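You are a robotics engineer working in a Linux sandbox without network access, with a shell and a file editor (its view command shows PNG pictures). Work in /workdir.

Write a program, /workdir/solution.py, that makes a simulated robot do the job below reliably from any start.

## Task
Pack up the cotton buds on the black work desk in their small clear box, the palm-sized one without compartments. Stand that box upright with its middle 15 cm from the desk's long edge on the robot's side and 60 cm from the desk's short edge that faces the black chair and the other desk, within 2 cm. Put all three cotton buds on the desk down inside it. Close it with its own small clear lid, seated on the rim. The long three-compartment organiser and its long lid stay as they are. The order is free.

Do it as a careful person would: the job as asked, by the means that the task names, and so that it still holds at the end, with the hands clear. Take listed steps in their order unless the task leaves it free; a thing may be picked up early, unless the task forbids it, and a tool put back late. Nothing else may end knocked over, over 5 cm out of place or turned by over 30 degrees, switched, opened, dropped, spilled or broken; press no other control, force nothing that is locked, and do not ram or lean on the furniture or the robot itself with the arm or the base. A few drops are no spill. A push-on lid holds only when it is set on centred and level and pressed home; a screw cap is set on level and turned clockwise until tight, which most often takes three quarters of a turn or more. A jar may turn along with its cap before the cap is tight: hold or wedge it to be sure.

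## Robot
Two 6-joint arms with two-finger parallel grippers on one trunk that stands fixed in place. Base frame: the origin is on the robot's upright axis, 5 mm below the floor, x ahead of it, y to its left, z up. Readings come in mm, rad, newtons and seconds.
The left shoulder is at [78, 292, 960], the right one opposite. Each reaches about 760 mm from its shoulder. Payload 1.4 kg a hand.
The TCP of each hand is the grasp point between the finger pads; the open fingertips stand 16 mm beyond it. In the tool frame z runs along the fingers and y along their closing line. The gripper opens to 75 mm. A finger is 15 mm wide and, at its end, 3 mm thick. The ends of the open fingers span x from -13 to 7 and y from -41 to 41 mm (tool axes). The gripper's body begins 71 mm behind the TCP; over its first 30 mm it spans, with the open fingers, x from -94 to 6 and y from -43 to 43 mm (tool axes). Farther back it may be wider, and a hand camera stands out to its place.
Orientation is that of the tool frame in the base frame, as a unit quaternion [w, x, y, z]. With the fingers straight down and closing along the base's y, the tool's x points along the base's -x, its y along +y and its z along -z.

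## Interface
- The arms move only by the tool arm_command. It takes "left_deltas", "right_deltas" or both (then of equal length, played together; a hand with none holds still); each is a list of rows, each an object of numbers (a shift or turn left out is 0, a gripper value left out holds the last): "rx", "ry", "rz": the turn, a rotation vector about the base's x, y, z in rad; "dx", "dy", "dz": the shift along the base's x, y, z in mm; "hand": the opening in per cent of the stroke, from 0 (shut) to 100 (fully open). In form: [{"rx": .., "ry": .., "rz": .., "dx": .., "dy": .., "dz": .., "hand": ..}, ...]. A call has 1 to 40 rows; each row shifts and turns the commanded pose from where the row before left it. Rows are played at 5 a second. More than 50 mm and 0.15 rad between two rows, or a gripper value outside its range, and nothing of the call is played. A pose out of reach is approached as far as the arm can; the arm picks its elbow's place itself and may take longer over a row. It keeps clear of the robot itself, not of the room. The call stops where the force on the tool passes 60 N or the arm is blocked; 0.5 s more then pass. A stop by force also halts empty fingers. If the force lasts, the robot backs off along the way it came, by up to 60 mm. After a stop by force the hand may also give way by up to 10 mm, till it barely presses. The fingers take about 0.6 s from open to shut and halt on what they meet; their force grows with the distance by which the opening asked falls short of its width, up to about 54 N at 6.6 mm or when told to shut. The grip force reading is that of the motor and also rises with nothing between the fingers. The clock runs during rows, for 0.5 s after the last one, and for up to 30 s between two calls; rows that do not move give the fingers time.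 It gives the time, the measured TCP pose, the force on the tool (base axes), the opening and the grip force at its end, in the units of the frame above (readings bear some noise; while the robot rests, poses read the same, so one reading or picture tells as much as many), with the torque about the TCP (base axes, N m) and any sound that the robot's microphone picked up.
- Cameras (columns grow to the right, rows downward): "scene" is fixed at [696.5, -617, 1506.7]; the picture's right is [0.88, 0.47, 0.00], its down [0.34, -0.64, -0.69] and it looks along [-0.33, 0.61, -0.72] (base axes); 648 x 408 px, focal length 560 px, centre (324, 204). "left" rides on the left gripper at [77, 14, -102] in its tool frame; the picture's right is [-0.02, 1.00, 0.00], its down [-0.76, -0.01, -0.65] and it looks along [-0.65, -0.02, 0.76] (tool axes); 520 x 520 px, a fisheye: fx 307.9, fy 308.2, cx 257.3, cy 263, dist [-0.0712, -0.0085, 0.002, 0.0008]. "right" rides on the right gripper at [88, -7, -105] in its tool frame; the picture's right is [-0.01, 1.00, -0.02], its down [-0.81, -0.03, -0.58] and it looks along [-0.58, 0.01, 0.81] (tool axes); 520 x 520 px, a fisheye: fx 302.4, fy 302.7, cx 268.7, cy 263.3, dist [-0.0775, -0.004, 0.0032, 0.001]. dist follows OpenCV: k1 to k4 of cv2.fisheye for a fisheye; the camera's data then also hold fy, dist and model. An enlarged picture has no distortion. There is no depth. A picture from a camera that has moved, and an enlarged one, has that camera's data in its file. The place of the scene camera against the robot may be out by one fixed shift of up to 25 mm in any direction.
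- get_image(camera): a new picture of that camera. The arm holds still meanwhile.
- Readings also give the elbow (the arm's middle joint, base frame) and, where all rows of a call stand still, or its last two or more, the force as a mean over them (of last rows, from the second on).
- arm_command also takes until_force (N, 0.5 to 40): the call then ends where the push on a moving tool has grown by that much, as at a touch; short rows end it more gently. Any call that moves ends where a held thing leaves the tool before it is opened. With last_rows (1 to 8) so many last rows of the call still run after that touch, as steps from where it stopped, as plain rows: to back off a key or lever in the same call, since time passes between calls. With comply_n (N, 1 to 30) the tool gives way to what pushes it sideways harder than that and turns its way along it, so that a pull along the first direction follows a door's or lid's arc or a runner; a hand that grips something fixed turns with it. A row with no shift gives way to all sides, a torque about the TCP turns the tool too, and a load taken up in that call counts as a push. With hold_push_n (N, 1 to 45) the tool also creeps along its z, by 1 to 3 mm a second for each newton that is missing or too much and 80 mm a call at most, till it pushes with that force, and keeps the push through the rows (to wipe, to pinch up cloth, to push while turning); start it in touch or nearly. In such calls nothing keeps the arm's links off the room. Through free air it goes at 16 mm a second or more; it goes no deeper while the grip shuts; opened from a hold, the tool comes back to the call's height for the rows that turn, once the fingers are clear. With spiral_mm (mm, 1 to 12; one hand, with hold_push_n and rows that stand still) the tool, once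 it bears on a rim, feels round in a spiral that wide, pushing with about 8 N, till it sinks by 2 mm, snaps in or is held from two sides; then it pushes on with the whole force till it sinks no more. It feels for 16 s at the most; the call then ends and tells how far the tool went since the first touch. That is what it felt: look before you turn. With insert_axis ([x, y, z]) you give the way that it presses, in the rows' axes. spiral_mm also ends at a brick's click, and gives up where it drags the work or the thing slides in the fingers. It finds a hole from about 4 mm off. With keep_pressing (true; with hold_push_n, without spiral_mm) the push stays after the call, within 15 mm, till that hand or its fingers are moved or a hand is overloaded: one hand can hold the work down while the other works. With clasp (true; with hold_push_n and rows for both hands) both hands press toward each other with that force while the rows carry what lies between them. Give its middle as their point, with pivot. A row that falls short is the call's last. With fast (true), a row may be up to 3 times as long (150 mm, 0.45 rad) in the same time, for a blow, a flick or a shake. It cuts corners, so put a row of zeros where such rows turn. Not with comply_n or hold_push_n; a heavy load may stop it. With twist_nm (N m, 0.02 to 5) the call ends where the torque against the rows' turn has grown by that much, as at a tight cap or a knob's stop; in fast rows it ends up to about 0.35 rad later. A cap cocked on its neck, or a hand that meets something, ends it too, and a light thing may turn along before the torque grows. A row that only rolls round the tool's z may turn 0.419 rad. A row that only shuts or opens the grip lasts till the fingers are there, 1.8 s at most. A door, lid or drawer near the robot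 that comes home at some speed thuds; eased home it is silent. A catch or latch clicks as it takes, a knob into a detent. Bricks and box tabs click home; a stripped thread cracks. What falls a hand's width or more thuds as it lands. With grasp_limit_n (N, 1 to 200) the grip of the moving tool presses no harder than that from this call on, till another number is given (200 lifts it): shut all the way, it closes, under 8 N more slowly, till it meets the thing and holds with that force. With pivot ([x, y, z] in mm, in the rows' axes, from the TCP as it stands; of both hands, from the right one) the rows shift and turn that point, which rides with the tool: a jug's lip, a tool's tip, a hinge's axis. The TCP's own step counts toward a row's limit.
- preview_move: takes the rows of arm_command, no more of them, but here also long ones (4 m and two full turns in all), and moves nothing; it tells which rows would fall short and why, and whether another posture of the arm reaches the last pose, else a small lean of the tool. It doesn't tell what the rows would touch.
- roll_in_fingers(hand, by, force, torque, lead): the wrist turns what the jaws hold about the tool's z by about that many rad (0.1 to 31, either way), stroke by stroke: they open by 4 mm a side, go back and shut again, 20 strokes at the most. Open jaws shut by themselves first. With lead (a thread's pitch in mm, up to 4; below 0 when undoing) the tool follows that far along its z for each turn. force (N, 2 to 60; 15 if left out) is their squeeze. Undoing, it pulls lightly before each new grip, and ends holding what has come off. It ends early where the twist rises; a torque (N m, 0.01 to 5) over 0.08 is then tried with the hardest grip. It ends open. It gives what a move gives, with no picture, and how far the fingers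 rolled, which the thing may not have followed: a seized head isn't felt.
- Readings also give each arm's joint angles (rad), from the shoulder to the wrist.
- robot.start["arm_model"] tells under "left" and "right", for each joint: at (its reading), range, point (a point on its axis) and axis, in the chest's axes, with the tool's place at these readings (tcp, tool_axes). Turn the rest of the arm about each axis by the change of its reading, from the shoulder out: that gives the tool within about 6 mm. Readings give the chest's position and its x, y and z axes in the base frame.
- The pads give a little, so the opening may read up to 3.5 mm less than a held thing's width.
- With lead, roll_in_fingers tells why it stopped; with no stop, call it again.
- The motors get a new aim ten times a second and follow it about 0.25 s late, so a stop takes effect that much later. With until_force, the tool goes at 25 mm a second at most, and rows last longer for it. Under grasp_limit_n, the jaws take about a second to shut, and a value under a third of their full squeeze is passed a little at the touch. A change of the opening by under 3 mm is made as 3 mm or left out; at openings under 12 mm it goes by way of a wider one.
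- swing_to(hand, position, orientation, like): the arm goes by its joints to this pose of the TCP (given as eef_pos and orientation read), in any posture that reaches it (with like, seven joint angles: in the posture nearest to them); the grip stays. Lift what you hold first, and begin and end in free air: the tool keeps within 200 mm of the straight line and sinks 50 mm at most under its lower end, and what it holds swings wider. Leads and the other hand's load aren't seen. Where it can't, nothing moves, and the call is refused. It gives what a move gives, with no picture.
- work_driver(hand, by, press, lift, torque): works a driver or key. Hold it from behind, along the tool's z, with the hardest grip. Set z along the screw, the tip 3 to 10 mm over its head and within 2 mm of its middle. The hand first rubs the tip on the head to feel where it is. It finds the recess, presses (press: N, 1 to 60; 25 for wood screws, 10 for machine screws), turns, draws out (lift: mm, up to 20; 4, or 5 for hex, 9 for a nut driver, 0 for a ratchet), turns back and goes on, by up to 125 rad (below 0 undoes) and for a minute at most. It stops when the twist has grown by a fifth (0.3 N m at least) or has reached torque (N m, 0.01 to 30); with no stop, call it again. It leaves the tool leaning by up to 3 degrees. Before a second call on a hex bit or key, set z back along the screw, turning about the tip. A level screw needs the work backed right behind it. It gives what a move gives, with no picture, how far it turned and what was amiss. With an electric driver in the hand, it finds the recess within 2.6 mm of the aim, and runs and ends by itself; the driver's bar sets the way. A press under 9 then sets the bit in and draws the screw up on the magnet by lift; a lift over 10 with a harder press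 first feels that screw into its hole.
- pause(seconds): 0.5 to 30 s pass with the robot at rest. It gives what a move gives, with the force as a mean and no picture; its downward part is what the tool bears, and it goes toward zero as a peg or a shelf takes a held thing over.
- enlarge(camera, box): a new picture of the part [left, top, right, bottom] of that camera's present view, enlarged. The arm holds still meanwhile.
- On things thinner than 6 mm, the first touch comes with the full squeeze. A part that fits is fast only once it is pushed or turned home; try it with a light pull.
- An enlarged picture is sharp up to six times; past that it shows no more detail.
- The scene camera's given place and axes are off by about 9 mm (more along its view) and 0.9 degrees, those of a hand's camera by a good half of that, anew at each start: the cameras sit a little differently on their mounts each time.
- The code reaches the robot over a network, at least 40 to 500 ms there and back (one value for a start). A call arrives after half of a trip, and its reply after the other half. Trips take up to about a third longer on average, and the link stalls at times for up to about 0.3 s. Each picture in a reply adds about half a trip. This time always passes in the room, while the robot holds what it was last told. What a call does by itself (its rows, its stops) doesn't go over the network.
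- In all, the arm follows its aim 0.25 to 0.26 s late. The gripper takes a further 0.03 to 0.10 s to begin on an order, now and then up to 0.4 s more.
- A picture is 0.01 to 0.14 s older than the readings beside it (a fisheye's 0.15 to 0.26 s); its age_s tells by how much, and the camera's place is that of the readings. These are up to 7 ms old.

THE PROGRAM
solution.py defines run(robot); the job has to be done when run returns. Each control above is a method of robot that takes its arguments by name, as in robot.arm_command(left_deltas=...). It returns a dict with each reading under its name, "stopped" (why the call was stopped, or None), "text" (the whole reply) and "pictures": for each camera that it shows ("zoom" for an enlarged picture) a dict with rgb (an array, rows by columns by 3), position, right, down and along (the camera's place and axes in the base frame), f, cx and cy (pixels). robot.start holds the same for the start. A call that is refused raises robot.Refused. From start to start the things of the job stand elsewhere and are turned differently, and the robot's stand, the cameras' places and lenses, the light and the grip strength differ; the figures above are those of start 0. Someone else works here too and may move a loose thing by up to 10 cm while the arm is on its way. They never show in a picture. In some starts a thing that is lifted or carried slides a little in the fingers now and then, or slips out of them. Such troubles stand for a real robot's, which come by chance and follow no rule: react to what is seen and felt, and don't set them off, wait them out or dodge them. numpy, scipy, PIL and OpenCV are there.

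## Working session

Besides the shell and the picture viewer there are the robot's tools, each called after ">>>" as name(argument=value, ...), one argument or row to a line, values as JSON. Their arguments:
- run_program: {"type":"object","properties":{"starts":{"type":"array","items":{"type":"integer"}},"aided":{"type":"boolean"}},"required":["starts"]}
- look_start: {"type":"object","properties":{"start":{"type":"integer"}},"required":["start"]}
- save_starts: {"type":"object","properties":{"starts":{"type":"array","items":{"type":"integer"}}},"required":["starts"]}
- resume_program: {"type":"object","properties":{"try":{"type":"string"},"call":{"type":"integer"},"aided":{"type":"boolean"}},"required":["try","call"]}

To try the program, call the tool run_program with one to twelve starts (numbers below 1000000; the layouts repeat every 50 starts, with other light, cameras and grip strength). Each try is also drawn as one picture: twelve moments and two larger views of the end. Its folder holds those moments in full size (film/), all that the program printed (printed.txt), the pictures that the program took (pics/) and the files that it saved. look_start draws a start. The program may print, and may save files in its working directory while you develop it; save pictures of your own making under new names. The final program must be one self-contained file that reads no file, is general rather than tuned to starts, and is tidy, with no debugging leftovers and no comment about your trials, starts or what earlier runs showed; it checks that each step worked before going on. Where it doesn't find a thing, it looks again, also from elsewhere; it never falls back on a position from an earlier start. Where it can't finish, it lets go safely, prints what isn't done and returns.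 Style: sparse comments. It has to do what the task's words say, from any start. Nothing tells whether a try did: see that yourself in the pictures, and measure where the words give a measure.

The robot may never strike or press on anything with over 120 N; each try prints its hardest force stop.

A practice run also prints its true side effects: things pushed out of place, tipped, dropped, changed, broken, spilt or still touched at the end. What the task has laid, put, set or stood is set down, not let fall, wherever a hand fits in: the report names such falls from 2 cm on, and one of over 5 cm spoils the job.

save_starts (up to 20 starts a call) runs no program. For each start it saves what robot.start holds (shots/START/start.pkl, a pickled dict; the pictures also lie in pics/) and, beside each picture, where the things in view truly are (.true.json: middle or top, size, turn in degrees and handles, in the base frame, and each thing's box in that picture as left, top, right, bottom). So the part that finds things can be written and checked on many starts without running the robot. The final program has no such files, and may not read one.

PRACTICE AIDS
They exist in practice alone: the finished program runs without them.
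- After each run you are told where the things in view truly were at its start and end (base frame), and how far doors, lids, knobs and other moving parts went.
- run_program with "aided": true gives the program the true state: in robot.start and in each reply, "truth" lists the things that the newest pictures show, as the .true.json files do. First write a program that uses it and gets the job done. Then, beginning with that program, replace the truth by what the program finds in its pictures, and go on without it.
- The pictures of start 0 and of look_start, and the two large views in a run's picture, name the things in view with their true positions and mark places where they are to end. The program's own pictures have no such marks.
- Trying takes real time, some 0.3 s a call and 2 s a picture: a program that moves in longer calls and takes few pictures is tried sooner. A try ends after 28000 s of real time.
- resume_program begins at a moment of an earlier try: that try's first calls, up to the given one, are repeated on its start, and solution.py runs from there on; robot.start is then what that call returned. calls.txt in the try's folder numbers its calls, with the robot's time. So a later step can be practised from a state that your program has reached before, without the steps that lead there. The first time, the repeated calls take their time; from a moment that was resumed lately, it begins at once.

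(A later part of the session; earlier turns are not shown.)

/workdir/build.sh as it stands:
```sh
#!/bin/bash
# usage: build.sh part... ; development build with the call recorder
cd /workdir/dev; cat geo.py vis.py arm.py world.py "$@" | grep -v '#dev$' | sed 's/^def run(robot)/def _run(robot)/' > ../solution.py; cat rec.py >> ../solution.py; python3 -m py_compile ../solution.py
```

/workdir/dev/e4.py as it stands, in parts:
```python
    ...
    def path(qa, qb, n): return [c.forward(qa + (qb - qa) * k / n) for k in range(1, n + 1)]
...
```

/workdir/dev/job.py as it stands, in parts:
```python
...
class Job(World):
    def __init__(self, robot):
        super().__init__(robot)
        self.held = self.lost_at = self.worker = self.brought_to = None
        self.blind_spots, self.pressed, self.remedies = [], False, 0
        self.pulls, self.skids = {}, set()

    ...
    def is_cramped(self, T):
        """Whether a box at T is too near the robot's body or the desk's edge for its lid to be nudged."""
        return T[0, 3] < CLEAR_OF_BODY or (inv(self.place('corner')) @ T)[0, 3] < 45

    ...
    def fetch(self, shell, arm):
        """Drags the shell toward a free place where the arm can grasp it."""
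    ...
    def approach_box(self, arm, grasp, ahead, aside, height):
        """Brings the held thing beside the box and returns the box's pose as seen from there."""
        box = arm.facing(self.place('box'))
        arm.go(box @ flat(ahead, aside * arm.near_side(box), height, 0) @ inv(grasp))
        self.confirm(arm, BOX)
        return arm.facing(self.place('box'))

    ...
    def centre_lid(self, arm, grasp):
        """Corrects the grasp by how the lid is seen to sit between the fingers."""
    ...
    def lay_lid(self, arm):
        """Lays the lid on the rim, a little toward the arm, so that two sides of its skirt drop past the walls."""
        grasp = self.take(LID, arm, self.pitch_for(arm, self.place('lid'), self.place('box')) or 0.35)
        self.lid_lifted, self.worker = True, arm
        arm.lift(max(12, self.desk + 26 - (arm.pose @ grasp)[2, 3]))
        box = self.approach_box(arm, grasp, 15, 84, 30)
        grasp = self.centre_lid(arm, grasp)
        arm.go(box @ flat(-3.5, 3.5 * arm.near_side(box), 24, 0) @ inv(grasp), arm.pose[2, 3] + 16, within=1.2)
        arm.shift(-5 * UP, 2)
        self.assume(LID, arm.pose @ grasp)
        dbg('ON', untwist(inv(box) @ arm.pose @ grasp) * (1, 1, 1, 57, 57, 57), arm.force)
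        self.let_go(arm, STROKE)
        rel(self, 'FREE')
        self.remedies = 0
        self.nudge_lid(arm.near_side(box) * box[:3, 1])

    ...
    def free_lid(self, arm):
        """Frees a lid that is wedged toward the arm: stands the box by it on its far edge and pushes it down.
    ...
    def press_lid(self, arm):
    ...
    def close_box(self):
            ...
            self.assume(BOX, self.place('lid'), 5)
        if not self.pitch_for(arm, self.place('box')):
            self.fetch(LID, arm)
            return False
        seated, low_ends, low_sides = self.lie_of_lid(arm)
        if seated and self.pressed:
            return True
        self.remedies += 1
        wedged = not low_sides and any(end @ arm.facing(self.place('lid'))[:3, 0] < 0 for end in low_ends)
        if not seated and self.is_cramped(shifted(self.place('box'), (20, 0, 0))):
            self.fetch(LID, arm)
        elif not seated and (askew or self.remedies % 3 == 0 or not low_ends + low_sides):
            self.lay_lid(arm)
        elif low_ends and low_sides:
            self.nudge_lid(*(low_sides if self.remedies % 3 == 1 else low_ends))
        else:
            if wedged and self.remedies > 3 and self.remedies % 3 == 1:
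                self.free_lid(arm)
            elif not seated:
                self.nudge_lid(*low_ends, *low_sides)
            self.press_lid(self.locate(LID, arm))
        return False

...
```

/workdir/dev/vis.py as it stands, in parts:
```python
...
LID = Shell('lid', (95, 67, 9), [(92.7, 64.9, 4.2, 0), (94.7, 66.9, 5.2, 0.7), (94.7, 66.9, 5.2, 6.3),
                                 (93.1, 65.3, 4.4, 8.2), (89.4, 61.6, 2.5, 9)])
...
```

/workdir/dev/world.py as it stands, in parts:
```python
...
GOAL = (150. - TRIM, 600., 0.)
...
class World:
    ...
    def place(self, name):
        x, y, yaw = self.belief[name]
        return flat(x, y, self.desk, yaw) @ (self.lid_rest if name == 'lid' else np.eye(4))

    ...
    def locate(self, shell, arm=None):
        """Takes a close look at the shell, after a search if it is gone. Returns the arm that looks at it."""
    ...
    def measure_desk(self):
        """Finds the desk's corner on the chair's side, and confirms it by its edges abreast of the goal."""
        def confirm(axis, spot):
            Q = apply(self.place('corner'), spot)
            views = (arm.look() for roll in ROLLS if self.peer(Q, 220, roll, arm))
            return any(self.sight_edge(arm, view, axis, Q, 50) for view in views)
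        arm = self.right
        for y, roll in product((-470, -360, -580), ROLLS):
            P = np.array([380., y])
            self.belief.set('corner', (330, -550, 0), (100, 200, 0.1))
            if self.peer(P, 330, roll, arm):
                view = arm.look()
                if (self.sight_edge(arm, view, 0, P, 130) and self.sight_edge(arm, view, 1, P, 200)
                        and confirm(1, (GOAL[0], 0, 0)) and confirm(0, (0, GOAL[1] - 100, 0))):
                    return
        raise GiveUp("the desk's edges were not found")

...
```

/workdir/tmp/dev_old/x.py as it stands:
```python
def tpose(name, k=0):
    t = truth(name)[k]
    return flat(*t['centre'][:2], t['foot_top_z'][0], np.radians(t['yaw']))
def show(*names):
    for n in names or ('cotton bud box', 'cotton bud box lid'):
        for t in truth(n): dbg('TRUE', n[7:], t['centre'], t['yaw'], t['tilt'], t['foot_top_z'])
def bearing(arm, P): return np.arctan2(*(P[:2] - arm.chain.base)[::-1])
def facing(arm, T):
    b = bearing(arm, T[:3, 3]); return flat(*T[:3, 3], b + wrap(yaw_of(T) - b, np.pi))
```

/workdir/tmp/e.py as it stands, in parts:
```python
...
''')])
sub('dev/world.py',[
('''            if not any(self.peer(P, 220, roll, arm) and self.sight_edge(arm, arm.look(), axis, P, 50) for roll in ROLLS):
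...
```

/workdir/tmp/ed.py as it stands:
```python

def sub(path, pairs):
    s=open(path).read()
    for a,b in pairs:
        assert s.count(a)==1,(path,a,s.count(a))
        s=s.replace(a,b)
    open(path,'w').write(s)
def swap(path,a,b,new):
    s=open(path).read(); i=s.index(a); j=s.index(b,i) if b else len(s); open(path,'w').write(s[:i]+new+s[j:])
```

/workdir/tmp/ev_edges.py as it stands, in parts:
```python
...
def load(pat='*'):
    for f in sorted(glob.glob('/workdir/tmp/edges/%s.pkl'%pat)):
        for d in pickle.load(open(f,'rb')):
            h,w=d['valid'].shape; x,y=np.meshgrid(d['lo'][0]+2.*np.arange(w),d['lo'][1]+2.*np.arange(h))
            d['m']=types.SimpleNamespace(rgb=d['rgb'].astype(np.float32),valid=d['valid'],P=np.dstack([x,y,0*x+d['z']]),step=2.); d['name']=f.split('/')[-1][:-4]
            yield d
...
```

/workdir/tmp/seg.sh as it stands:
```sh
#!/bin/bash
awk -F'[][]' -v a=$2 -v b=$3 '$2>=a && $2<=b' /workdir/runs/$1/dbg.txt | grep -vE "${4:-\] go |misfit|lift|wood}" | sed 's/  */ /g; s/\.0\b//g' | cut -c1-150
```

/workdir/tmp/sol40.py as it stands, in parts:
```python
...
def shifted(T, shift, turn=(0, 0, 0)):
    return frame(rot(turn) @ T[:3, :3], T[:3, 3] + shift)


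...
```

```bash
cd /workdir; cp dev/job.py dev/job122.py; cp dev/world.py dev/world122.py; cat > tmp/p1.py <<'EOF'
import sys; sys.path.insert(0,'tmp')
from ed import sub
sub('dev/world.py', [
("""        def confirm(axis, spot):
""", """        def confirm(arm, axis, spot):
"""),
("""                        and confirm(1, (GOAL[0], 0, 0)) and confirm(0, (0, GOAL[1] - 100, 0))):
                    return
""", """                        and confirm(arm, 1, (GOAL[0], 0, 0)) and confirm(arm, 0, (0, GOAL[1] - 100, 0))):
                    confirm(self.left, 0, (0, GOAL[1], 0))
                    return
"""),
])
sub('dev/job.py', [
("""        self.blind_spots, self.pressed, self.remedies = [], False, 0
""", """        self.blind_spots, self.pressed, self.clings, self.remedies = [], False, False, 0
"""),
("""        box = self.approach_box(arm, grasp, 15, 84, 30)
        grasp = self.centre_lid(arm, grasp)
""", """        try:
            box = self.approach_box(arm, grasp, 15, 84, 30)
        except Setback:
            self.clings = self.lid_raised
            raise
        grasp = self.centre_lid(arm, grasp)
"""),
("""        wedged = not low_sides and any(end @ arm.facing(self.place('lid'))[:3, 0] < 0 for end in low_ends)
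        if not seated and self.is_cramped(shifted(self.place('box'), (20, 0, 0))):
            self.fetch(LID, arm)
""", """        wedged = not low_sides and any(end @ arm.facing(self.place('lid'))[:3, 0] < 0 for end in low_ends)
        clings, self.clings = self.clings, False
        if not seated and self.is_cramped(shifted(self.place('box'), (20, 0, 0))):
            self.fetch(LID, arm)
        elif wedged and (clings or self.remedies > 3 and self.remedies % 3 == 1):
            self.free_lid(arm)
            self.press_lid(self.locate(LID, arm))
"""),
("""            if wedged and self.remedies > 3 and self.remedies % 3 == 1:
                self.free_lid(arm)
            elif not seated:
""", """            if not seated:
"""),
])
EOF
python3 tmp/p1.py; sed -n '/def close_box/,/def place_box/p' dev/job.py; ./build.sh x.py job.py; grep -n "askew\|lid_rest\[2, 2\]" dev/*.py | grep -v "job[0-9]\|tidy\|^dev/e" | head; bash tmp/seg.sh 122_start616 262 300 | head -50
```

```text
    def close_box(self):
        """Takes the next step toward a closed box; true once the lid is pressed home and seen to be seated."""
        arm = self.locate(LID, self.worker if self.lid_lifted else None)
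        if self.lid_rest[2, 3] < SEATED - 3:
            self.cover_box()
            return False
        askew = self.lid_rest[2, 2] < 0.99
        if not askew:
            self.assume(BOX, self.place('lid'), 5)
        if not self.pitch_for(arm, self.place('box')):
            self.fetch(LID, arm)
            return False
        seated, low_ends, low_sides = self.lie_of_lid(arm)
        if seated and self.pressed:
            return True
        self.remedies += 1
        wedged = not low_sides and any(end @ arm.facing(self.place('lid'))[:3, 0] < 0 for end in low_ends)
        clings, self.clings = self.clings, False
        if not seated and self.is_cramped(shifted(self.place('box'), (20, 0, 0))):
            self.fetch(LID, arm)
        elif wedged and (clings or self.remedies > 3 and self.remedies % 3 == 1):
            self.free_lid(arm)
            self.press_lid(self.locate(LID, arm))
        elif not seated and (askew or self.remedies % 3 == 0 or not low_ends + low_sides):
            self.lay_lid(arm)
        elif low_ends and low_sides:
            self.nudge_lid(*(low_sides if self.remedies % 3 == 1 else low_ends))
        else:
            if not seated:
                self.nudge_lid(*low_ends, *low_sides)
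            self.press_lid(self.locate(LID, arm))
        return False

    def place_box(self):
dev/job.py:469:        askew = self.lid_rest[2, 2] < 0.99
dev/job.py:470:        if not askew:
dev/job.py:486:        elif not seated and (askew or self.remedies % 3 == 0 or not low_ends + low_sides):
[262] REL NUDGE box [432, -162] 14 lid [-13. -4. 12.] 0 tilt 4 [14. 30.] belief [ 4. -2.]
[264] fit 0.91 0.64
[264] fit 0.36 0.37
[264] fit 0 0.53
[264] fit 0.97 0.7
[264] fit 0.4 0.35
[264] fit 0 0.7
[264] see right lid 0.7 [-7.42 2.51] [20.02 -8.95 -3.98]
[264] moved 2.63
[266] fit 0.87 0.56
[266] fit 0.36 0.34
[266] fit 0 0.56
[266] fit 0.98 0.69
[266] fit 0.43 0.35
[266] fit 0 0.69
[266] see right lid 0.69 [-0.29 0.02] [20.47 -9.78 -4.13]
[266] moved 2.63
[268] fit 0.91 0.59
[268] fit 0.36 0.45
[268] fit 0 0.47
[268] fit 0.97 0.71
[268] fit 0.43 0.31
[268] fit 0 0.71
[268] see right lid 0.71 [-0.17 0.53] [17.09 0.17 -4.36]
[268] moved 2.63
[270] fit 0.88 0.57
[270] fit 0.36 0.37
[270] fit 0 0.5
[270] fit 0.96 0.82
[270] fit 0.31 0.36
[270] fit 0 0.82
[270] see right lid 0.82 [ 0.85 -1.1 ] [16.18 -0.96 -4.59]
[270] moved 2.63
[270] LIE 8.77 16.18 [-4.68 -0.2 56.81]
[274] TAKE lid right 0.1 66.8 [-1.14 -0.23 14.39] [-0.2 0.9 1.5]
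[277] fit 0 0.16
[277] see right box NOT
[277] SETBACK the box was moved
[284] fit 0.93 0.66
[284] fit 0.37 0.38
[284] fit 0 0.59
[284] fit 0.98 0.57
[284] fit 0.46 0.35
[284] fit 0 0.57
[284] see right lid 0.57 [ 0.85 -0.32] [19.79 -1.5 -9.44]
[284] moved 2.63
[286] fit 0.88 0.54
[286] fit 0.35 0.29
[286] fit 0 0.54
[286] fit 0.98 0.69
```

```bash
cd /workdir; cp dev/world.py tmp/world_new.py; cp dev/world122.py dev/world.py; ./build.sh x.py job.py; cp tmp/world_new.py dev/world.py; echo "122_start616 270" > resume.txt; sed -n 268,273p runs/122_start616/calls.txt | cut -c1-150
```

```text
268 621.7 s enlarge
269 630.1 s arm_command
270 630.2 s enlarge
271 635.9 s arm_command
272 638.5 s arm_command
273 640.9 s arm_command
```

>>> resume_program(
  try="122_start616",
  call=270,
  aided=true,
)

```text
start 616: the program ran to its end; ended at 991 s after 137 calls; force stops 0; side effects: none; picture: runs/123_start616/film.png
truly, at the start (base frame, mm): cotton bud box middle [462.0, -169.0, 769.0], turned -1.0 degrees; work desk top [697.0, 145.0, 759.0], turned -86.0 degrees; cotton bud middle [403.0, 328.0, 761.0], turned 38.0 degrees; cotton bud middle [376.0, 91.0, 761.0], turned -75.0 degrees; cotton bud middle [608.0, 137.0, 761.0], turned 154.0 degrees; cotton bud box lid middle [524.0, -73.0, 764.0], turned 94.0 degrees; practice tile middle [612.0, 443.0, 764.0], turned -18.0 degrees
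truly, at the end (base frame, mm): cotton bud box middle [487.0, 119.0, 769.0], turned -30.0 degrees; work desk top [697.0, 145.0, 759.0], turned -86.0 degrees; cotton bud middle [491.0, 116.0, 765.0], turned -30.0 degrees; cotton bud middle [483.0, 102.0, 765.0], turned -30.0 degrees; cotton bud middle [486.0, 107.0, 765.0], turned 150.0 degrees; cotton bud box lid middle [487.0, 119.0, 779.0], turned -29.0 degrees; sixty second key middle [625.0, 595.0, 849.0], slid to -0.0 (shut 0.0, open 2.0); practice tile middle [612.0, 443.0, 764.0], turned -18.0 degrees; thirty second key middle [618.0, 679.0, 849.0], slid to -0.0 (shut 0.0, open 2.0)
truly, parts that move: sixty second key slides from 0 (shut) to 2 (open) mm: -0 at the start, -0 to -0 on the way, -0 at the end; thirty second key slides from 0 (shut) to 2 (open) mm: -0 at the start, -0 to -0 on the way, -0 at the end
VERDICT goal [-1. -1.] buds 3 lid [ 0.  0. 10.] 0 setbacks 2 sets 2 presses 2
```

```bash
cd /workdir; awk -F'[][]' '$2>=262' runs/123_start616/dbg.txt | grep -E "SETBACK|TAKE|\] ON |REL|LIE|TIP|PRESS" | sed 's/  */ /g' | cut -c1-150; : > resume.txt; ./build.sh x.py job.py
```

```text
[262] REL NUDGE box [432.0, -162.0] 14.0 lid [-13. -4. 12.] 0.0 tilt 4 [14. 30.] belief [ 4. -2.]
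[270] LIE 8.77 16.18 [-4.68 -0.2 56.81]
[274] TAKE lid right 0.1 66.8 [-0.26 0.89 15.26] [1.3 1.9 3.5]
[277] SETBACK the box was moved
[290] LIE 9.28 15.97 [-4.94 -0.2 56.78]
[294] TAKE lid right 0.93 66.8 [-31.19 -0.2 13.39] [0.4 1.2 2.3]
[295] TIP [11.04 -2.1 4.01 0. -0. -0.8 ]
[298] REL TIPPED box [475.0, -192.0] -32.0 lid [ 7. -4. 16.] -2.0 tilt 70 [ 15. 108.] belief [-58. 28.]
[298] STATE TIPPED [475.0, -192.0, 804.0] tilts 73 70 foot 759.0 rel [-12.9 0.3 12.4] [-8. -7. 1.] tcp [501. 91. 850.] 66.5
[300] REL PUSHED 2.9 2.0 -1.4 box [479.0, -190.0] -32.0 lid [ 6. -4. 16.] 0.0 tilt 69 [ 15. 107.] belief [-61. 26.]
[302] REL PUSHED 2.1 1.6 -3.5 box [478.0, -190.0] -32.0 lid [ 7. -4. 13.] 0.0 tilt 70 [ 12. 104.] belief [-61. 26.]
[304] REL PUSHED -0.7 -0.9 -5.9 box [472.0, -190.0] -32.0 lid [ 9. -5. 8.] -2.0 tilt 70 [ 6. 100.] belief [-57. 27.]
[308] REL FREED box [435.0, -172.0] -30.0 lid [-3. 2. 12.] -1.0 tilt 3 [15. 30.] belief [-8. 2.]
[313] PRESS [ 0.46 0.4 43.15] [-2.6 -0.6 6.9]
[315] REL PRESSED box [434.0, -172.0] -30.0 lid [-3. 2. 12.] -1.0 tilt 3 [15. 30.] belief [-2. 0.]
[323] LIE 7.28 16.96 [-3.18 2.05 56.86]
[327] TAKE lid right 0.93 66.8 [-30.33 -0.39 12.82] [-1.1 -0.2 2. ]
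[328] TIP [-0.97 3.17 2.89 -0. 0. 0. ]
[331] REL TIPPED box [468.0, -187.0] -29.0 lid [ 9. -5. 6.] -1.0 tilt 71 [ 6. 99.] belief [-50. 23.]
[331] STATE TIPPED [468.0, -187.0, 806.0] tilts 74 71 foot 760.0 rel [-2.9 -0. 11.6] [-7. -5. 0.] tcp [503. 64. 841.] 66.5
[333] REL PUSHED 2.2 1.2 -2.2 box [470.0, -186.0] -31.0 lid [ 9. -5. 7.] 2.0 tilt 71 [ 5. 98.] belief [-52. 22.]
[335] REL PUSHED 1.6 0.5 -1.5 box [470.0, -186.0] -30.0 lid [ 9. -6. 7.] 1.0 tilt 71 [ 5. 98.] belief [-52. 23.]
[337] REL PUSHED 0.6 0.8 -4.4 box [469.0, -186.0] -30.0 lid [ 9. -5. 3.] 1.0 tilt 72 [ 2. 95.] belief [-51. 22.]
[341] REL FREED box [430.0, -171.0] -31.0 lid [ 0. 0. 11.] 1.0 tilt 2 [15. 28.] belief [-3. 2.]
[346] PRESS [ 0.57 -0.54 40.91] [-3.2 -0.8 6.3]
[348] REL PRESSED box [429.0, -172.0] -31.0 lid [ 0. 0. 10.] 1.0 tilt 0 [15. 24.] belief [-2. 1.]
[356] LIE 1.43 14.87 [ 0.05 0.46 56.99]
```

>>> run_program(
  starts=[527,586,587,588,589,590,591,592,593,594,595,596],
  aided=true,
)

```text
start 527: the program ran to its end; ended at 853 s after 353 calls; force stops 0; side effects: none; picture: runs/124_start527/film.png
truly, at the start (base frame, mm): cotton bud box middle [520.0, -187.0, 769.0], turned 11.0 degrees; work desk top [729.0, 129.0, 760.0], turned -84.0 degrees; cotton bud middle [464.0, 349.0, 762.0], turned 126.0 degrees; cotton bud middle [386.0, 57.0, 762.0], turned 88.0 degrees; cotton bud middle [676.0, 253.0, 762.0], turned 48.0 degrees; cotton bud box lid middle [582.0, -16.0, 764.0], turned -17.0 degrees
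truly, at the end (base frame, mm): cotton bud box middle [522.0, 95.0, 769.0], turned 3.0 degrees; work desk top [729.0, 129.0, 760.0], turned -84.0 degrees; cotton bud middle [518.0, 74.0, 766.0], turned 180.0 degrees; cotton bud middle [517.0, 99.0, 766.0], turned 4.0 degrees; cotton bud middle [518.0, 85.0, 766.0], turned 2.0 degrees; cotton bud box lid middle [522.0, 95.0, 779.0], turned 3.0 degrees; sixty second key middle [641.0, 577.0, 849.0], slid to -0.0 (shut 0.0, open 2.0); practice tile middle [663.0, 465.0, 764.0], turned -9.0 degrees
truly, parts that move: sixty second key slides from 0 (shut) to 2 (open) mm: -0 at the start, -0 to -0 on the way, -0 at the end; thirty second key slides from 0 (shut) to 2 (open) mm: -0 at the start, -0 to -0 on the way, -0 at the end
VERDICT goal [ 1. -2.] buds 3 lid [ 0.  0. 10.] 0 setbacks 2 sets 1 presses 1

start 586: the program ran to its end; ended at 643 s after 273 calls; force stops 0; side effects: none; picture: runs/124_start586/film.png
truly, at the start (base frame, mm): cotton bud box middle [368.0, -95.0, 766.0], turned -8.0 degrees; work desk top [662.0, 47.0, 756.0], turned -94.0 degrees; cotton bud middle [485.0, 156.0, 758.0], turned -126.0 degrees; cotton bud middle [333.0, 41.0, 758.0], turned 9.0 degrees; cotton bud middle [545.0, 305.0, 758.0], turned -27.0 degrees; cotton bud box lid middle [470.0, -206.0, 761.0], turned -101.0 degrees; nail sticker sheet middle [644.0, -317.0, 757.0], its own corners [[618.0, -361.0, 756.0], [679.0, -354.0, 756.0], [670.0, -273.0, 756.0], [608.0, -280.0, 756.0]], 100% lying open
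truly, at the end (base frame, mm): cotton bud box middle [455.0, 58.0, 766.0], turned 0.0 degrees; work desk top [662.0, 47.0, 756.0], turned -94.0 degrees; cotton bud middle [452.0, 41.0, 762.0], turned 179.0 degrees; cotton bud middle [450.0, 77.0, 762.0], turned -2.0 degrees; cotton bud middle [453.0, 70.0, 762.0], turned -1.0 degrees; cotton bud box lid middle [455.0, 58.0, 776.0], turned 180.0 degrees; sixty second key middle [657.0, 503.0, 846.0], slid to -0.0 (shut 0.0, open 2.0); practice tile middle [646.0, 360.0, 761.0], turned -28.0 degrees
truly, parts that move: sixty second key slides from 0 (shut) to 2 (open) mm: -0 at the start, -0 to -0 on the way, -0 at the end; thirty second key slides from 0 (shut) to 2 (open) mm: -0 at the start, -0 to -0 on the way, -0 at the end
VERDICT goal [3. 6.] buds 3 lid [ 0.  0. 10.] 0 setbacks 0 sets 1 presses 1

start 587: the program ran to its end; ended at 705 s after 282 calls; force stops 0; side effects: none; picture: runs/124_start587/film.png
truly, at the start (base frame, mm): cotton bud box middle [451.0, -53.0, 763.0], turned -7.0 degrees; work desk top [678.0, 66.0, 753.0], turned -93.0 degrees; cotton bud middle [468.0, 234.0, 755.0], turned -46.0 degrees; cotton bud middle [443.0, -160.0, 755.0], turned 86.0 degrees; cotton bud middle [539.0, 335.0, 755.0], turned 11.0 degrees; cotton bud box lid middle [629.0, -64.0, 758.0], turned -18.0 degrees
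truly, at the end (base frame, mm): cotton bud box middle [466.0, 59.0, 763.0], turned 0.0 degrees; work desk top [678.0, 66.0, 753.0], turned -93.0 degrees; cotton bud middle [461.0, 50.0, 759.0], turned -1.0 degrees; cotton bud middle [462.0, 80.0, 759.0], turned -2.0 degrees; cotton bud middle [461.0, 63.0, 759.0], turned -1.0 degrees; cotton bud box lid middle [466.0, 59.0, 773.0], turned 0.0 degrees; sixty second key middle [660.0, 522.0, 843.0], slid to -0.0 (shut 0.0, open 2.0); thirty second key middle [664.0, 606.0, 843.0], slid to -0.0 (shut 0.0, open 2.0)
truly, parts that move: sixty second key slides from 0 (shut) to 2 (open) mm: -0 at the start, -0 to -0 on the way, -0 at the end; thirty second key slides from 0 (shut) to 2 (open) mm: -0 at the start, -0 to -0 on the way, -0 at the end
VERDICT goal [-2. -8.] buds 3 lid [ 0.  0. 10.] 0 setbacks 0 sets 1 presses 1

start 588: the program ran to its end; ended at 750 s after 291 calls; force stops 0; side effects: none; picture: runs/124_start588/film.png
truly, at the start (base frame, mm): cotton bud box middle [397.0, -157.0, 767.0], turned 5.0 degrees; work desk top [660.0, 123.0, 757.0], turned -84.0 degrees; cotton bud middle [435.0, 282.0, 759.0], turned 27.0 degrees; cotton bud middle [473.0, -11.0, 759.0], turned -68.0 degrees; cotton bud middle [552.0, 251.0, 759.0], turned -91.0 degrees; cotton bud box lid middle [598.0, -61.0, 762.0], turned 165.0 degrees; practice tile middle [555.0, 425.0, 762.0], turned -2.0 degrees
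truly, at the end (base frame, mm): cotton bud box middle [454.0, 95.0, 767.0], turned 8.0 degrees; work desk top [660.0, 123.0, 757.0], turned -84.0 degrees; cotton bud middle [451.0, 89.0, 763.0], turned 9.0 degrees; cotton bud middle [449.0, 118.0, 763.0], turned -172.0 degrees; cotton bud middle [451.0, 100.0, 763.0], turned 8.0 degrees; cotton bud box lid middle [454.0, 95.0, 777.0], turned -172.0 degrees; sixty second key middle [572.0, 571.0, 847.0], slid to -0.0 (shut 0.0, open 2.0); practice tile middle [555.0, 425.0, 762.0], turned -2.0 degrees; nail lamp middle [601.0, 616.0, 802.0], turned -84.0 degrees
truly, parts that move: sixty second key slides from 0 (shut) to 2 (open) mm: -0 at the start, -0 to -0 on the way, -0 at the end; thirty second key slides from 0 (shut) to 2 (open) mm: -0 at the start, -0 to -0 on the way, -0 at the end
VERDICT goal [2. 4.] buds 3 lid [ 0.  0. 10.] 0 setbacks 0 sets 1 presses 1

start 589: the program ran to its end; ended at 818 s after 309 calls; force stops 0; side effects: none; picture: runs/124_start589/film.png
truly, at the start (base frame, mm): cotton bud box middle [404.0, -245.0, 757.0], turned 6.0 degrees; work desk top [705.0, 62.0, 747.0], turned -89.0 degrees; cotton bud middle [494.0, 201.0, 749.0], turned -171.0 degrees; cotton bud middle [406.0, -43.0, 749.0], turned 101.0 degrees; cotton bud middle [595.0, 244.0, 749.0], turned 104.0 degrees; cotton bud box lid middle [602.0, -139.0, 752.0], turned 163.0 degrees; nail sticker sheet middle [720.0, -303.0, 748.0], its own corners [[698.0, -349.0, 747.0], [758.0, -336.0, 747.0], [741.0, -256.0, 747.0], [681.0, -269.0, 747.0]], 100% lying open
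truly, at the end (base frame, mm): cotton bud box middle [500.0, 45.0, 757.0], turned -3.0 degrees; work desk top [705.0, 62.0, 747.0], turned -89.0 degrees; cotton bud middle [497.0, 28.0, 753.0], turned 178.0 degrees; cotton bud middle [497.0, 65.0, 753.0], turned -3.0 degrees; cotton bud middle [496.0, 40.0, 753.0], turned 178.0 degrees; cotton bud box lid middle [500.0, 45.0, 767.0], turned 177.0 degrees; sixty second key middle [658.0, 515.0, 837.0], slid to -0.0 (shut 0.0, open 2.0); practice tile middle [616.0, 403.0, 752.0], turned -10.0 degrees; thirty second key middle [657.0, 599.0, 837.0], slid to -0.0 (shut 0.0, open 2.0)
truly, parts that move: sixty second key slides from 0 (shut) to 2 (open) mm: -0 at the start, -0 to -0 on the way, -0 at the end; thirty second key slides from 0 (shut) to 2 (open) mm: -0 at the start, -0 to -0 on the way, -0 at the end
VERDICT goal [ 5. -3.] buds 3 lid [ 0.  0. 10.] 0 setbacks 1 sets 1 presses 1

start 590: the program ran to its end; ended at 735 s after 259 calls; force stops 0; side effects: none; picture: runs/124_start590/film.png
truly, at the start (base frame, mm): cotton bud box middle [391.0, -207.0, 768.0], turned 6.0 degrees; work desk top [691.0, 69.0, 758.0], turned -86.0 degrees; cotton bud middle [418.0, 220.0, 760.0], turned -11.0 degrees; cotton bud middle [433.0, -34.0, 760.0], turned 28.0 degrees; cotton bud middle [558.0, 74.0, 760.0], turned -55.0 degrees; cotton bud box lid middle [645.0, -30.0, 762.0], turned -30.0 degrees; practice tile middle [560.0, 387.0, 763.0], turned 27.0 degrees
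truly, at the end (base frame, mm): cotton bud box middle [484.0, 48.0, 768.0], turned 1.0 degrees; work desk top [691.0, 69.0, 758.0], turned -86.0 degrees; cotton bud middle [480.0, 23.0, 764.0], turned 1.0 degrees; cotton bud middle [480.0, 58.0, 764.0], turned -2.0 degrees; cotton bud middle [480.0, 41.0, 764.0], turned -1.0 degrees; cotton bud box lid middle [484.0, 48.0, 777.0], turned 1.0 degrees; practice tile middle [560.0, 387.0, 763.0], turned 27.0 degrees; sixty second key middle [623.0, 520.0, 848.0], slid to -0.0 (shut 0.0, open 2.0); thirty second key middle [618.0, 604.0, 848.0], slid to -0.0 (shut 0.0, open 2.0); nail lamp middle [654.0, 564.0, 803.0], turned -86.0 degrees
truly, parts that move: sixty second key slides from 0 (shut) to 2 (open) mm: -0 at the start, -0 to -0 on the way, -0 at the end; thirty second key slides from 0 (shut) to 2 (open) mm: -0 at the start, -0 to -0 on the way, -0 at the end
VERDICT goal [2. 4.] buds 3 lid [0. 0. 9.] 0 setbacks 0 sets 1 presses 1

start 591: the program ran to its end; ended at 446 s after 154 calls; force stops 0; side effects: none; picture: runs/124_start591/film.png
truly, at the start (base frame, mm): cotton bud box middle [416.0, -212.0, 762.0], turned 6.0 degrees; work desk top [738.0, 45.0, 752.0], turned -89.0 degrees; cotton bud middle [579.0, 167.0, 754.0], turned 84.0 degrees; cotton bud middle [503.0, -110.0, 754.0], turned -63.0 degrees; cotton bud middle [741.0, 125.0, 754.0], turned -118.0 degrees; cotton bud box lid middle [632.0, 1.0, 756.0], turned -121.0 degrees
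truly, at the end (base frame, mm): cotton bud box middle [450.0, 12.0, 762.0], turned 1.0 degrees; work desk top [738.0, 45.0, 752.0], turned -89.0 degrees; cotton bud middle [451.0, 4.0, 758.0], turned -179.0 degrees; cotton bud middle [451.0, 23.0, 758.0], turned 1.0 degrees; cotton bud middle [741.0, 125.0, 754.0], turned -118.0 degrees; cotton bud box lid middle [632.0, 1.0, 756.0], turned -121.0 degrees; sixty second key middle [687.0, 499.0, 842.0], slid to -0.0 (shut 0.0, open 2.0)
truly, parts that move: sixty second key slides from 0 (shut) to 2 (open) mm: -0 at the start, -0 to -0 on the way, -0 at the end; thirty second key slides from 0 (shut) to 2 (open) mm: -0 at the start, -0 to -0 on the way, -0 at the end
Stopped, as a thing lies out of reach. Not done: putting the buds in; closing the box; standing the box at its place
VERDICT goal [-78. -19.] buds 2 lid [182. -11.  -6.] 0 setbacks 0 sets 0 presses 0

start 592: the program ran to its end; ended at 784 s after 309 calls; force stops 0; side effects: none; picture: runs/124_start592/film.png
truly, at the start (base frame, mm): cotton bud box middle [425.0, -257.0, 763.0], turned -3.0 degrees; work desk top [736.0, 31.0, 753.0], turned -91.0 degrees; cotton bud middle [553.0, 216.0, 755.0], turned -42.0 degrees; cotton bud middle [412.0, -52.0, 755.0], turned 125.0 degrees; cotton bud middle [646.0, 118.0, 755.0], turned -170.0 degrees; cotton bud box lid middle [654.0, -6.0, 758.0], turned 2.0 degrees
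truly, at the end (base frame, mm): cotton bud box middle [530.0, 23.0, 763.0], turned -8.0 degrees; work desk top [736.0, 31.0, 753.0], turned -91.0 degrees; cotton bud middle [524.0, 7.0, 759.0], turned -7.0 degrees; cotton bud middle [528.0, 32.0, 759.0], turned -6.0 degrees; cotton bud middle [525.0, 18.0, 759.0], turned 173.0 degrees; cotton bud box lid middle [531.0, 23.0, 773.0], turned -8.0 degrees
truly, parts that move: sixty second key slides from 0 (shut) to 2 (open) mm: -0 at the start, -0 to -0 on the way, -0 at the end; thirty second key slides from 0 (shut) to 2 (open) mm: -0 at the start, -0 to -0 on the way, -0 at the end
VERDICT goal [ 4. -2.] buds 3 lid [ 1.  0. 10.] 0 setbacks 0 sets 1 presses 1

start 593: the program ran to its end; ended at 601 s after 247 calls; force stops 0; side effects: none; picture: runs/124_start593/film.png
truly, at the start (base frame, mm): cotton bud box middle [366.0, -82.0, 769.0], turned 4.0 degrees; work desk top [644.0, 117.0, 759.0], turned -85.0 degrees; cotton bud middle [346.0, 139.0, 761.0], turned 6.0 degrees; cotton bud middle [469.0, -18.0, 761.0], turned 153.0 degrees; cotton bud middle [484.0, 318.0, 761.0], turned -109.0 degrees; cotton bud box lid middle [577.0, 101.0, 764.0], turned 21.0 degrees
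truly, at the end (base frame, mm): cotton bud box middle [437.0, 96.0, 769.0], turned 6.0 degrees; work desk top [644.0, 117.0, 759.0], turned -85.0 degrees; cotton bud middle [434.0, 88.0, 765.0], turned 5.0 degrees; cotton bud middle [432.0, 113.0, 765.0], turned -175.0 degrees; cotton bud middle [433.0, 100.0, 765.0], turned -173.0 degrees; cotton bud box lid middle [437.0, 95.0, 779.0], turned 6.0 degrees; sixty second key middle [567.0, 567.0, 849.0], slid to -0.0 (shut 0.0, open 2.0); practice tile middle [543.0, 453.0, 764.0], turned 9.0 degrees; thirty second key middle [561.0, 650.0, 849.0], slid to -0.0 (shut 0.0, open 2.0); nail lamp middle [598.0, 611.0, 804.0], turned -85.0 degrees
truly, parts that move: sixty second key slides from 0 (shut) to 2 (open) mm: -0 at the start, -0 to -0 on the way, -0 at the end; thirty second key slides from 0 (shut) to 2 (open) mm: -0 at the start, -0 to -0 on the way, -0 at the end
VERDICT goal [1. 7.] buds 3 lid [ 0. -1. 10.] 0 setbacks 0 sets 1 presses 1

start 594: the program ran to its end; ended at 657 s after 264 calls; force stops 0; side effects: none; picture: runs/124_start594/film.png
truly, at the start (base frame, mm): cotton bud box middle [457.0, -119.0, 757.0], turned -2.0 degrees; work desk top [736.0, 67.0, 747.0], turned -87.0 degrees; cotton bud middle [432.0, 278.0, 749.0], turned 159.0 degrees; cotton bud middle [424.0, 70.0, 749.0], turned -32.0 degrees; cotton bud middle [494.0, 167.0, 749.0], turned 105.0 degrees; cotton bud box lid middle [649.0, -106.0, 751.0], turned -58.0 degrees; practice tile middle [607.0, 401.0, 752.0], turned -5.0 degrees
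truly, at the end (base frame, mm): cotton bud box middle [524.0, 45.0, 757.0], turned 1.0 degrees; work desk top [736.0, 67.0, 747.0], turned -87.0 degrees; cotton bud middle [520.0, 50.0, 753.0], turned 179.0 degrees; cotton bud middle [521.0, 22.0, 753.0], turned 0.0 degrees; cotton bud middle [520.0, 40.0, 753.0], turned 179.0 degrees; cotton bud box lid middle [525.0, 46.0, 766.0], turned 1.0 degrees; practice tile middle [607.0, 401.0, 752.0], turned -5.0 degrees; sixty second key middle [673.0, 519.0, 837.0], slid to -0.0 (shut 0.0, open 2.0); thirty second key middle [668.0, 603.0, 837.0], slid to -0.0 (shut 0.0, open 2.0)
truly, parts that move: sixty second key slides from 0 (shut) to 2 (open) mm: -0 at the start, -0 to -0 on the way, -0 at the end; thirty second key slides from 0 (shut) to 2 (open) mm: -0 at the start, -0 to -0 on the way, -0 at the end
VERDICT goal [-3. -1.] buds 3 lid [1. 1. 9.] 0 setbacks 0 sets 1 presses 1

start 595: the program ran to its end; ended at 650 s after 253 calls; force stops 0; side effects: none; picture: runs/124_start595/film.png
truly, at the start (base frame, mm): cotton bud box middle [378.0, -129.0, 764.0], turned 5.0 degrees; work desk top [643.0, 82.0, 754.0], turned -90.0 degrees; cotton bud middle [329.0, 297.0, 756.0], turned -88.0 degrees; cotton bud middle [372.0, -44.0, 756.0], turned 58.0 degrees; cotton bud middle [531.0, 242.0, 756.0], turned -45.0 degrees; cotton bud box lid middle [574.0, -26.0, 759.0], turned -178.0 degrees; practice tile middle [593.0, 370.0, 759.0], turned -5.0 degrees; nail sticker sheet middle [653.0, -283.0, 755.0], its own corners [[630.0, -329.0, 754.0], [691.0, -317.0, 754.0], [676.0, -237.0, 754.0], [615.0, -249.0, 754.0]], 100% lying open; sixty second key middle [603.0, 536.0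, 844.0], slid to -0.0 (shut 0.0, open 2.0)
truly, at the end (base frame, mm): cotton bud box middle [431.0, 77.0, 764.0], turned -2.0 degrees; work desk top [643.0, 82.0, 754.0], turned -90.0 degrees; cotton bud middle [429.0, 60.0, 760.0], turned -1.0 degrees; cotton bud middle [429.0, 97.0, 760.0], turned -2.0 degrees; cotton bud middle [429.0, 73.0, 760.0], turned -1.0 degrees; cotton bud box lid middle [432.0, 78.0, 774.0], turned 178.0 degrees; sixty second key middle [603.0, 536.0, 844.0], slid to -0.0 (shut 0.0, open 2.0); thirty second key middle [602.0, 620.0, 844.0], slid to -0.0 (shut 0.0, open 2.0); practice tile middle [593.0, 370.0, 759.0], turned -5.0 degrees; nail lamp middle [636.0, 578.0, 799.0], turned -90.0 degrees
truly, parts that move: sixty second key slides from 0 (shut) to 2 (open) mm: -0 at the start, -0 to -0 on the way, -0 at the end; thirty second key slides from 0 (shut) to 2 (open) mm: -0 at the start, -0 to -0 on the way, -0 at the end
VERDICT goal [-2.  5.] buds 3 lid [ 1.  1. 10.] 0 setbacks 0 sets 1 presses 1

start 596: the program ran to its end; ended at 777 s after 313 calls; force stops 0; side effects: none; picture: runs/124_start596/film.png
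truly, at the start (base frame, mm): cotton bud box middle [440.0, -277.0, 755.0], turned -2.0 degrees; work desk top [701.0, -10.0, 745.0], turned -95.0 degrees; cotton bud middle [455.0, 227.0, 747.0], turned 74.0 degrees; cotton bud middle [398.0, 27.0, 747.0], turned -31.0 degrees; cotton bud middle [711.0, 152.0, 747.0], turned -24.0 degrees; cotton bud box lid middle [470.0, -125.0, 749.0], turned -68.0 degrees; practice tile middle [638.0, 319.0, 750.0], turned 19.0 degrees; nail sticker sheet middle [676.0, -374.0, 745.0], its own corners [[649.0, -418.0, 745.0], [711.0, -412.0, 745.0], [703.0, -330.0, 745.0], [641.0, -336.0, 745.0]], 100% lying open
truly, at the end (base frame, mm): cotton bud box middle [492.0, -1.0, 755.0], turned 2.0 degrees; work desk top [701.0, -10.0, 745.0], turned -95.0 degrees; cotton bud middle [492.0, -25.0, 751.0], turned 2.0 degrees; cotton bud middle [493.0, 10.0, 751.0], turned 1.0 degrees; cotton bud middle [493.0, -16.0, 751.0], turned 0.0 degrees; cotton bud box lid middle [492.0, -1.0, 765.0], turned -178.0 degrees; practice tile middle [638.0, 319.0, 750.0], turned 19.0 degrees
truly, parts that move: sixty second key slides from 0 (shut) to 2 (open) mm: -0 at the start, -0 to -0 on the way, -0 at the end; thirty second key slides from 0 (shut) to 2 (open) mm: -0 at the start, -0 to -0 on the way, -0 at the end
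VERDICT goal [1. 1.] buds 3 lid [ 0.  0. 10.] 1 setbacks 2 sets 1 presses 1
```

```bash
cd /workdir; bash tmp/seg.sh 124_start591 135 160 "\] go |lift|wood|fit " | tail -50; grep -l . runs/*start{41,91,141,191,241,291,341,391,441,491,541}/printed.txt 2>/dev/null; python3 - <<'EOF'
import json,glob,numpy as np,re
rows=[]
for f in glob.glob('/workdir/shots/*/pics/*scene.true.json'):
    j=json.load(open(f)); L=j if isinstance(j,list) else next(v for v in j.values() if isinstance(v,list))
    s=int(re.search(r'shots/(\d+)',f).group(1))
    for t in L:
        if t['name'] in('cotton bud','cotton bud box lid'):
            c=np.array(t.get('centre',t.get('middle'))[:2]); d=min(np.linalg.norm(c-(78,y)) for y in (292,-292))
            rows.append((round(d),t['name'],s,s%50,c.tolist(),t['yaw']))
rows.sort(reverse=True)
for r in rows[:25]: print(r)
print(len(rows))
EOF
```

```text
[137] down [-1.11 1.29 -3.17] [-4.3 0.8 4.2]
[139] width 1.3
[139] TRUE bud [580, 165, 773] 84 27 [770, 776]
[139] TRUE bud [451, 23, 758] 1 0 [756, 760]
[139] TRUE bud [741, 125, 754] -118 0 [752, 756]
[140] stick 0.15
[140] end -3.8
[142] see left box 0.75 [0.85 0.99] [-1.57 -0.15 0.57]
[143] stick 0.16
[143] end -0.05
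[145] in [ 0.2 0.21 -16.99] [ 3.5 -2.3 5. ]
[149] see left box 0.79 [-0.67 0.77] [ 1.17 -0.15 0.21]
[150] PACKED 2 2 [array([ 2.15, 10.95, 6. , 0. ]), array([ 1.75, -8.85, 6. , 0. ])]
[150] TRUE bud [451, 4, 758] -179 60 [755, 761]
[150] TRUE bud [451, 23, 758] 1 0 [756, 760]
[150] TRUE bud [741, 125, 754] -118 0 [752, 756]
[150] TRUE bud box [450, 12, 762] 1 0 [752, 772]
[152] bud left [17.17 3.12]
[152] Traceback (most recent call last):
(684, 'cotton bud', 691, 41, [741.0, 125.0], -118.0)
(684, 'cotton bud', 641, 41, [741.0, 125.0], -118.0)
(674, 'cotton bud box lid', 675, 25, [704.0, 41.0], 129.0)
(674, 'cotton bud box lid', 625, 25, [704.0, 41.0], 129.0)
(674, 'cotton bud box lid', 25, 25, [704.0, 41.0], 129.0)
(652, 'cotton bud box lid', 28, 28, [689.0, -65.0], -83.0)
(651, 'cotton bud box lid', 678, 28, [689.0, -66.0], -83.0)
(651, 'cotton bud box lid', 628, 28, [689.0, -66.0], -83.0)
(648, 'cotton bud box lid', 658, 8, [670.0, -28.0], -104.0)
(648, 'cotton bud box lid', 608, 8, [670.0, -28.0], -104.0)
(648, 'cotton bud box lid', 8, 8, [670.0, -28.0], -104.0)
(648, 'cotton bud', 696, 46, [711.0, 152.0], -24.0)
(648, 'cotton bud', 646, 46, [711.0, 152.0], -24.0)
(643, 'cotton bud box lid', 692, 42, [654.0, -6.0], 2.0)
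(643, 'cotton bud box lid', 642, 42, [654.0, -6.0], 2.0)
(631, 'cotton bud box lid', 682, 32, [677.0, -94.0], 60.0)
(631, 'cotton bud box lid', 632, 32, [677.0, -94.0], 60.0)
(629, 'cotton bud', 674, 24, [656.0, 44.0], 113.0)
(629, 'cotton bud', 624, 24, [656.0, 44.0], 113.0)
(629, 'cotton bud', 24, 24, [656.0, 44.0], 113.0)
(628, 'cotton bud box lid', 698, 48, [648.0, -29.0], 1.0)
(628, 'cotton bud box lid', 648, 48, [648.0, -29.0], 1.0)
(628, 'cotton bud', 697, 47, [686.0, 134.0], 50.0)
(628, 'cotton bud', 647, 47, [686.0, 134.0], 50.0)
(626, 'cotton bud box lid', 691, 41, [632.0, 1.0], -121.0)
520
```

```bash
cd /workdir; bash tmp/seg.sh 124_start591 0 160 "\] go |lift|wood|fit " | grep -E "bud |budcand|edge|see|misfit|PICK|tip" | grep -v TRUE | head -90; cat tmp/pm.py; python3 tmp/pm.py 124_start591 3 500 149 153
```

```text
[3] tip 0.66 [-1.9 0.24 -4.19 -0. -0. -0. ]
[4] tip 1.25 [-4.93 0.56 5.2 -0. -0. 0. ]
[6] tip 0.87 [-5.06 0.74 5.17 0. -0. 0. ]
[10] tip 0.66 [ 1.64 -1.86 1.4 0. 0. 0. ]
[11] tip 0.81 [ 1.31 -2.27 2.77 0. 0. -0.01]
[13] tip 0.89 [ 1.39 -2.16 2.77 0. 0. -0.01]
[19] see right box 0.78 [0.59 2.68] [-0.57 0.03 1.6 ]
[21] see right box 0.77 [ 0.57 -0.27] [ 0.22 -0.01 0.83]
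[23] see right box 0.68 [0.69 2.39] [-0.37 0.1 0.31]
[25] see right box 0.76 [-0.96 -1.13] [-0.3 -0.15 0.49]
[27] see right box 0.76 [ 52.84 -33.47] [ 0.84 -0.03 0.49]
[29] edge 0 True 0.68 goal err [-0.89 27.32]
[29] edge 1 True 0.67 goal err [ 1.18 -0.62]
[31] edge 1 True 0.57 goal err [ 3.34 -2.22]
[33] edge 0 True 0.2 goal err [ 2.07 -2.04]
[36] edge 0 True 0.55 goal err [ 0.54 -1.73]
[38] see scene box NOT
[43] see right lid 0.6 [1.74 0.27] [-6.83 -0.74 -7.11]
[45] see right lid 0.78 [-4.37 5.07] [-6.59 -0.95 -0.22]
[47] see right lid 0.79 [-3.09 -5.1 ] [-7.83 -0.18 -0.14]
[49] see scene box NOT
[50] see scene lid NOT
[52] see left lid 0.78 [21.14 1.83] [-12.84 4.38 0.59]
[55] see right box 0.79 [-0.11 0.27] [ 0.59 -0.17 0.33]
[58] see scene box NOT
[59] budcand 0.33 [357. -84.]
[60] bud scene None
[60] budcand 0.28 [ 358.5 -130.5]
[61] bud scene None
[63] budcand 0.77 [ 502.5 -109.5]
[64] bud right [ 1.7 -2.36]
[64] budcand 0.25 [379.5 21. ]
[65] bud right None
[68] budcand 0.55 [579. 169.9]
[69] bud left [1.07 2.01]
[69] budcand 0.34 [378. 189.4]
[70] bud left None
[70] budcand 0.28 [379.5 117.4]
[71] bud left None
[71] budcand 0.26 [379.5 94.9]
[72] bud left None
[72] budcand 0.26 [381. 34.9]
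[73] bud left None
[75] budcand 0.27 [370.5 365.95]
[76] bud left None
[76] budcand 0.25 [373.5 242.95]
[77] bud left None
[83] budcand 0.3 [742.5 117.1]
[84] bud left [8.01 1.23]
[87] bud right [ 2.46 -2.39]
[87] PICK right 0.15 [0. 0. 0.]
[89] bud right [ 2.35 -4.24]
[96] see right box 0.78 [0.28 0.14] [-0.09 -0.28 0.54]
[103] see right box 0.76 [ 0.29 -1.6 ] [0.12 0.05 0.06]
[106] see right box 0.76 [0.24 0.16] [ 0.04 0.15 -0.16]
[108] see right box 0.8 [ 0.57 -0.45] [-0.22 -0.11 0.17]
[119] see left box 0.81 [0.76 4.6 ] [ 0.9 -0.42 0.61]
[121] see left box 0.81 [0.53 0.59] [-0.22 -0.29 0.4 ]
[124] see left box 0.79 [-0.02 0.17] [-0.53 -0.45 0.53]
[126] see left box 0.77 [0.99 1.16] [-0.39 0.05 0.41]
[128] see left box 0.8 [-1.09 0.78] [-1.79 0.28 -0.24]
[130] see left box 0.81 [-0.64 -0.96] [ 1.91 -0.37 0.38]
[132] bud left [4.16 4.22]
[132] PICK left 0.15 [8.59 0. 0. ]
[134] bud left [0.17 1.75]
[142] see left box 0.75 [0.85 0.99] [-1.57 -0.15 0.57]
[149] see left box 0.79 [-0.67 0.77] [ 1.17 -0.15 0.21]
[152] bud left [17.17 3.12]
import sys,glob,os,cv2,numpy as np
run,cols,size=sys.argv[1],int(sys.argv[2]),int(sys.argv[3]); want=list(map(int,sys.argv[4:]))
calls=[l.split() for l in open('runs/%s/calls.txt'%run)]
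nums=[int(c[0]) for c in calls if c[3] in('enlarge','get_image')]
files=[f for f in sorted(glob.glob('runs/%s/pics/*.png'%run),key=lambda f:int(os.path.basename(f).split('_')[0])) if not os.path.basename(f).startswith('000')]
print(len(nums),len(files)); M=dict(zip(nums,files)); T=[]
if len(want)==2: want=[n for n in nums if want[0]<=n<=want[1]]
for n in want:
    im=cv2.imread(M[n]); s=size/max(im.shape[:2]); im=cv2.resize(im,None,fx=s,fy=s,interpolation=cv2.INTER_AREA)
    t=np.zeros((size,size,3),np.uint8); t[:im.shape[0],:im.shape[1]]=im[:size,:size]; cv2.putText(t,str(n),(3,16),0,.55,(0,255,255),2); T.append(t)
while len(T)%cols: T.append(T[0]*0)
cv2.imwrite('tmp/a.png',np.vstack([np.hstack(T[i:i+cols]) for i in range(0,len(T),cols)]))
72 72
```

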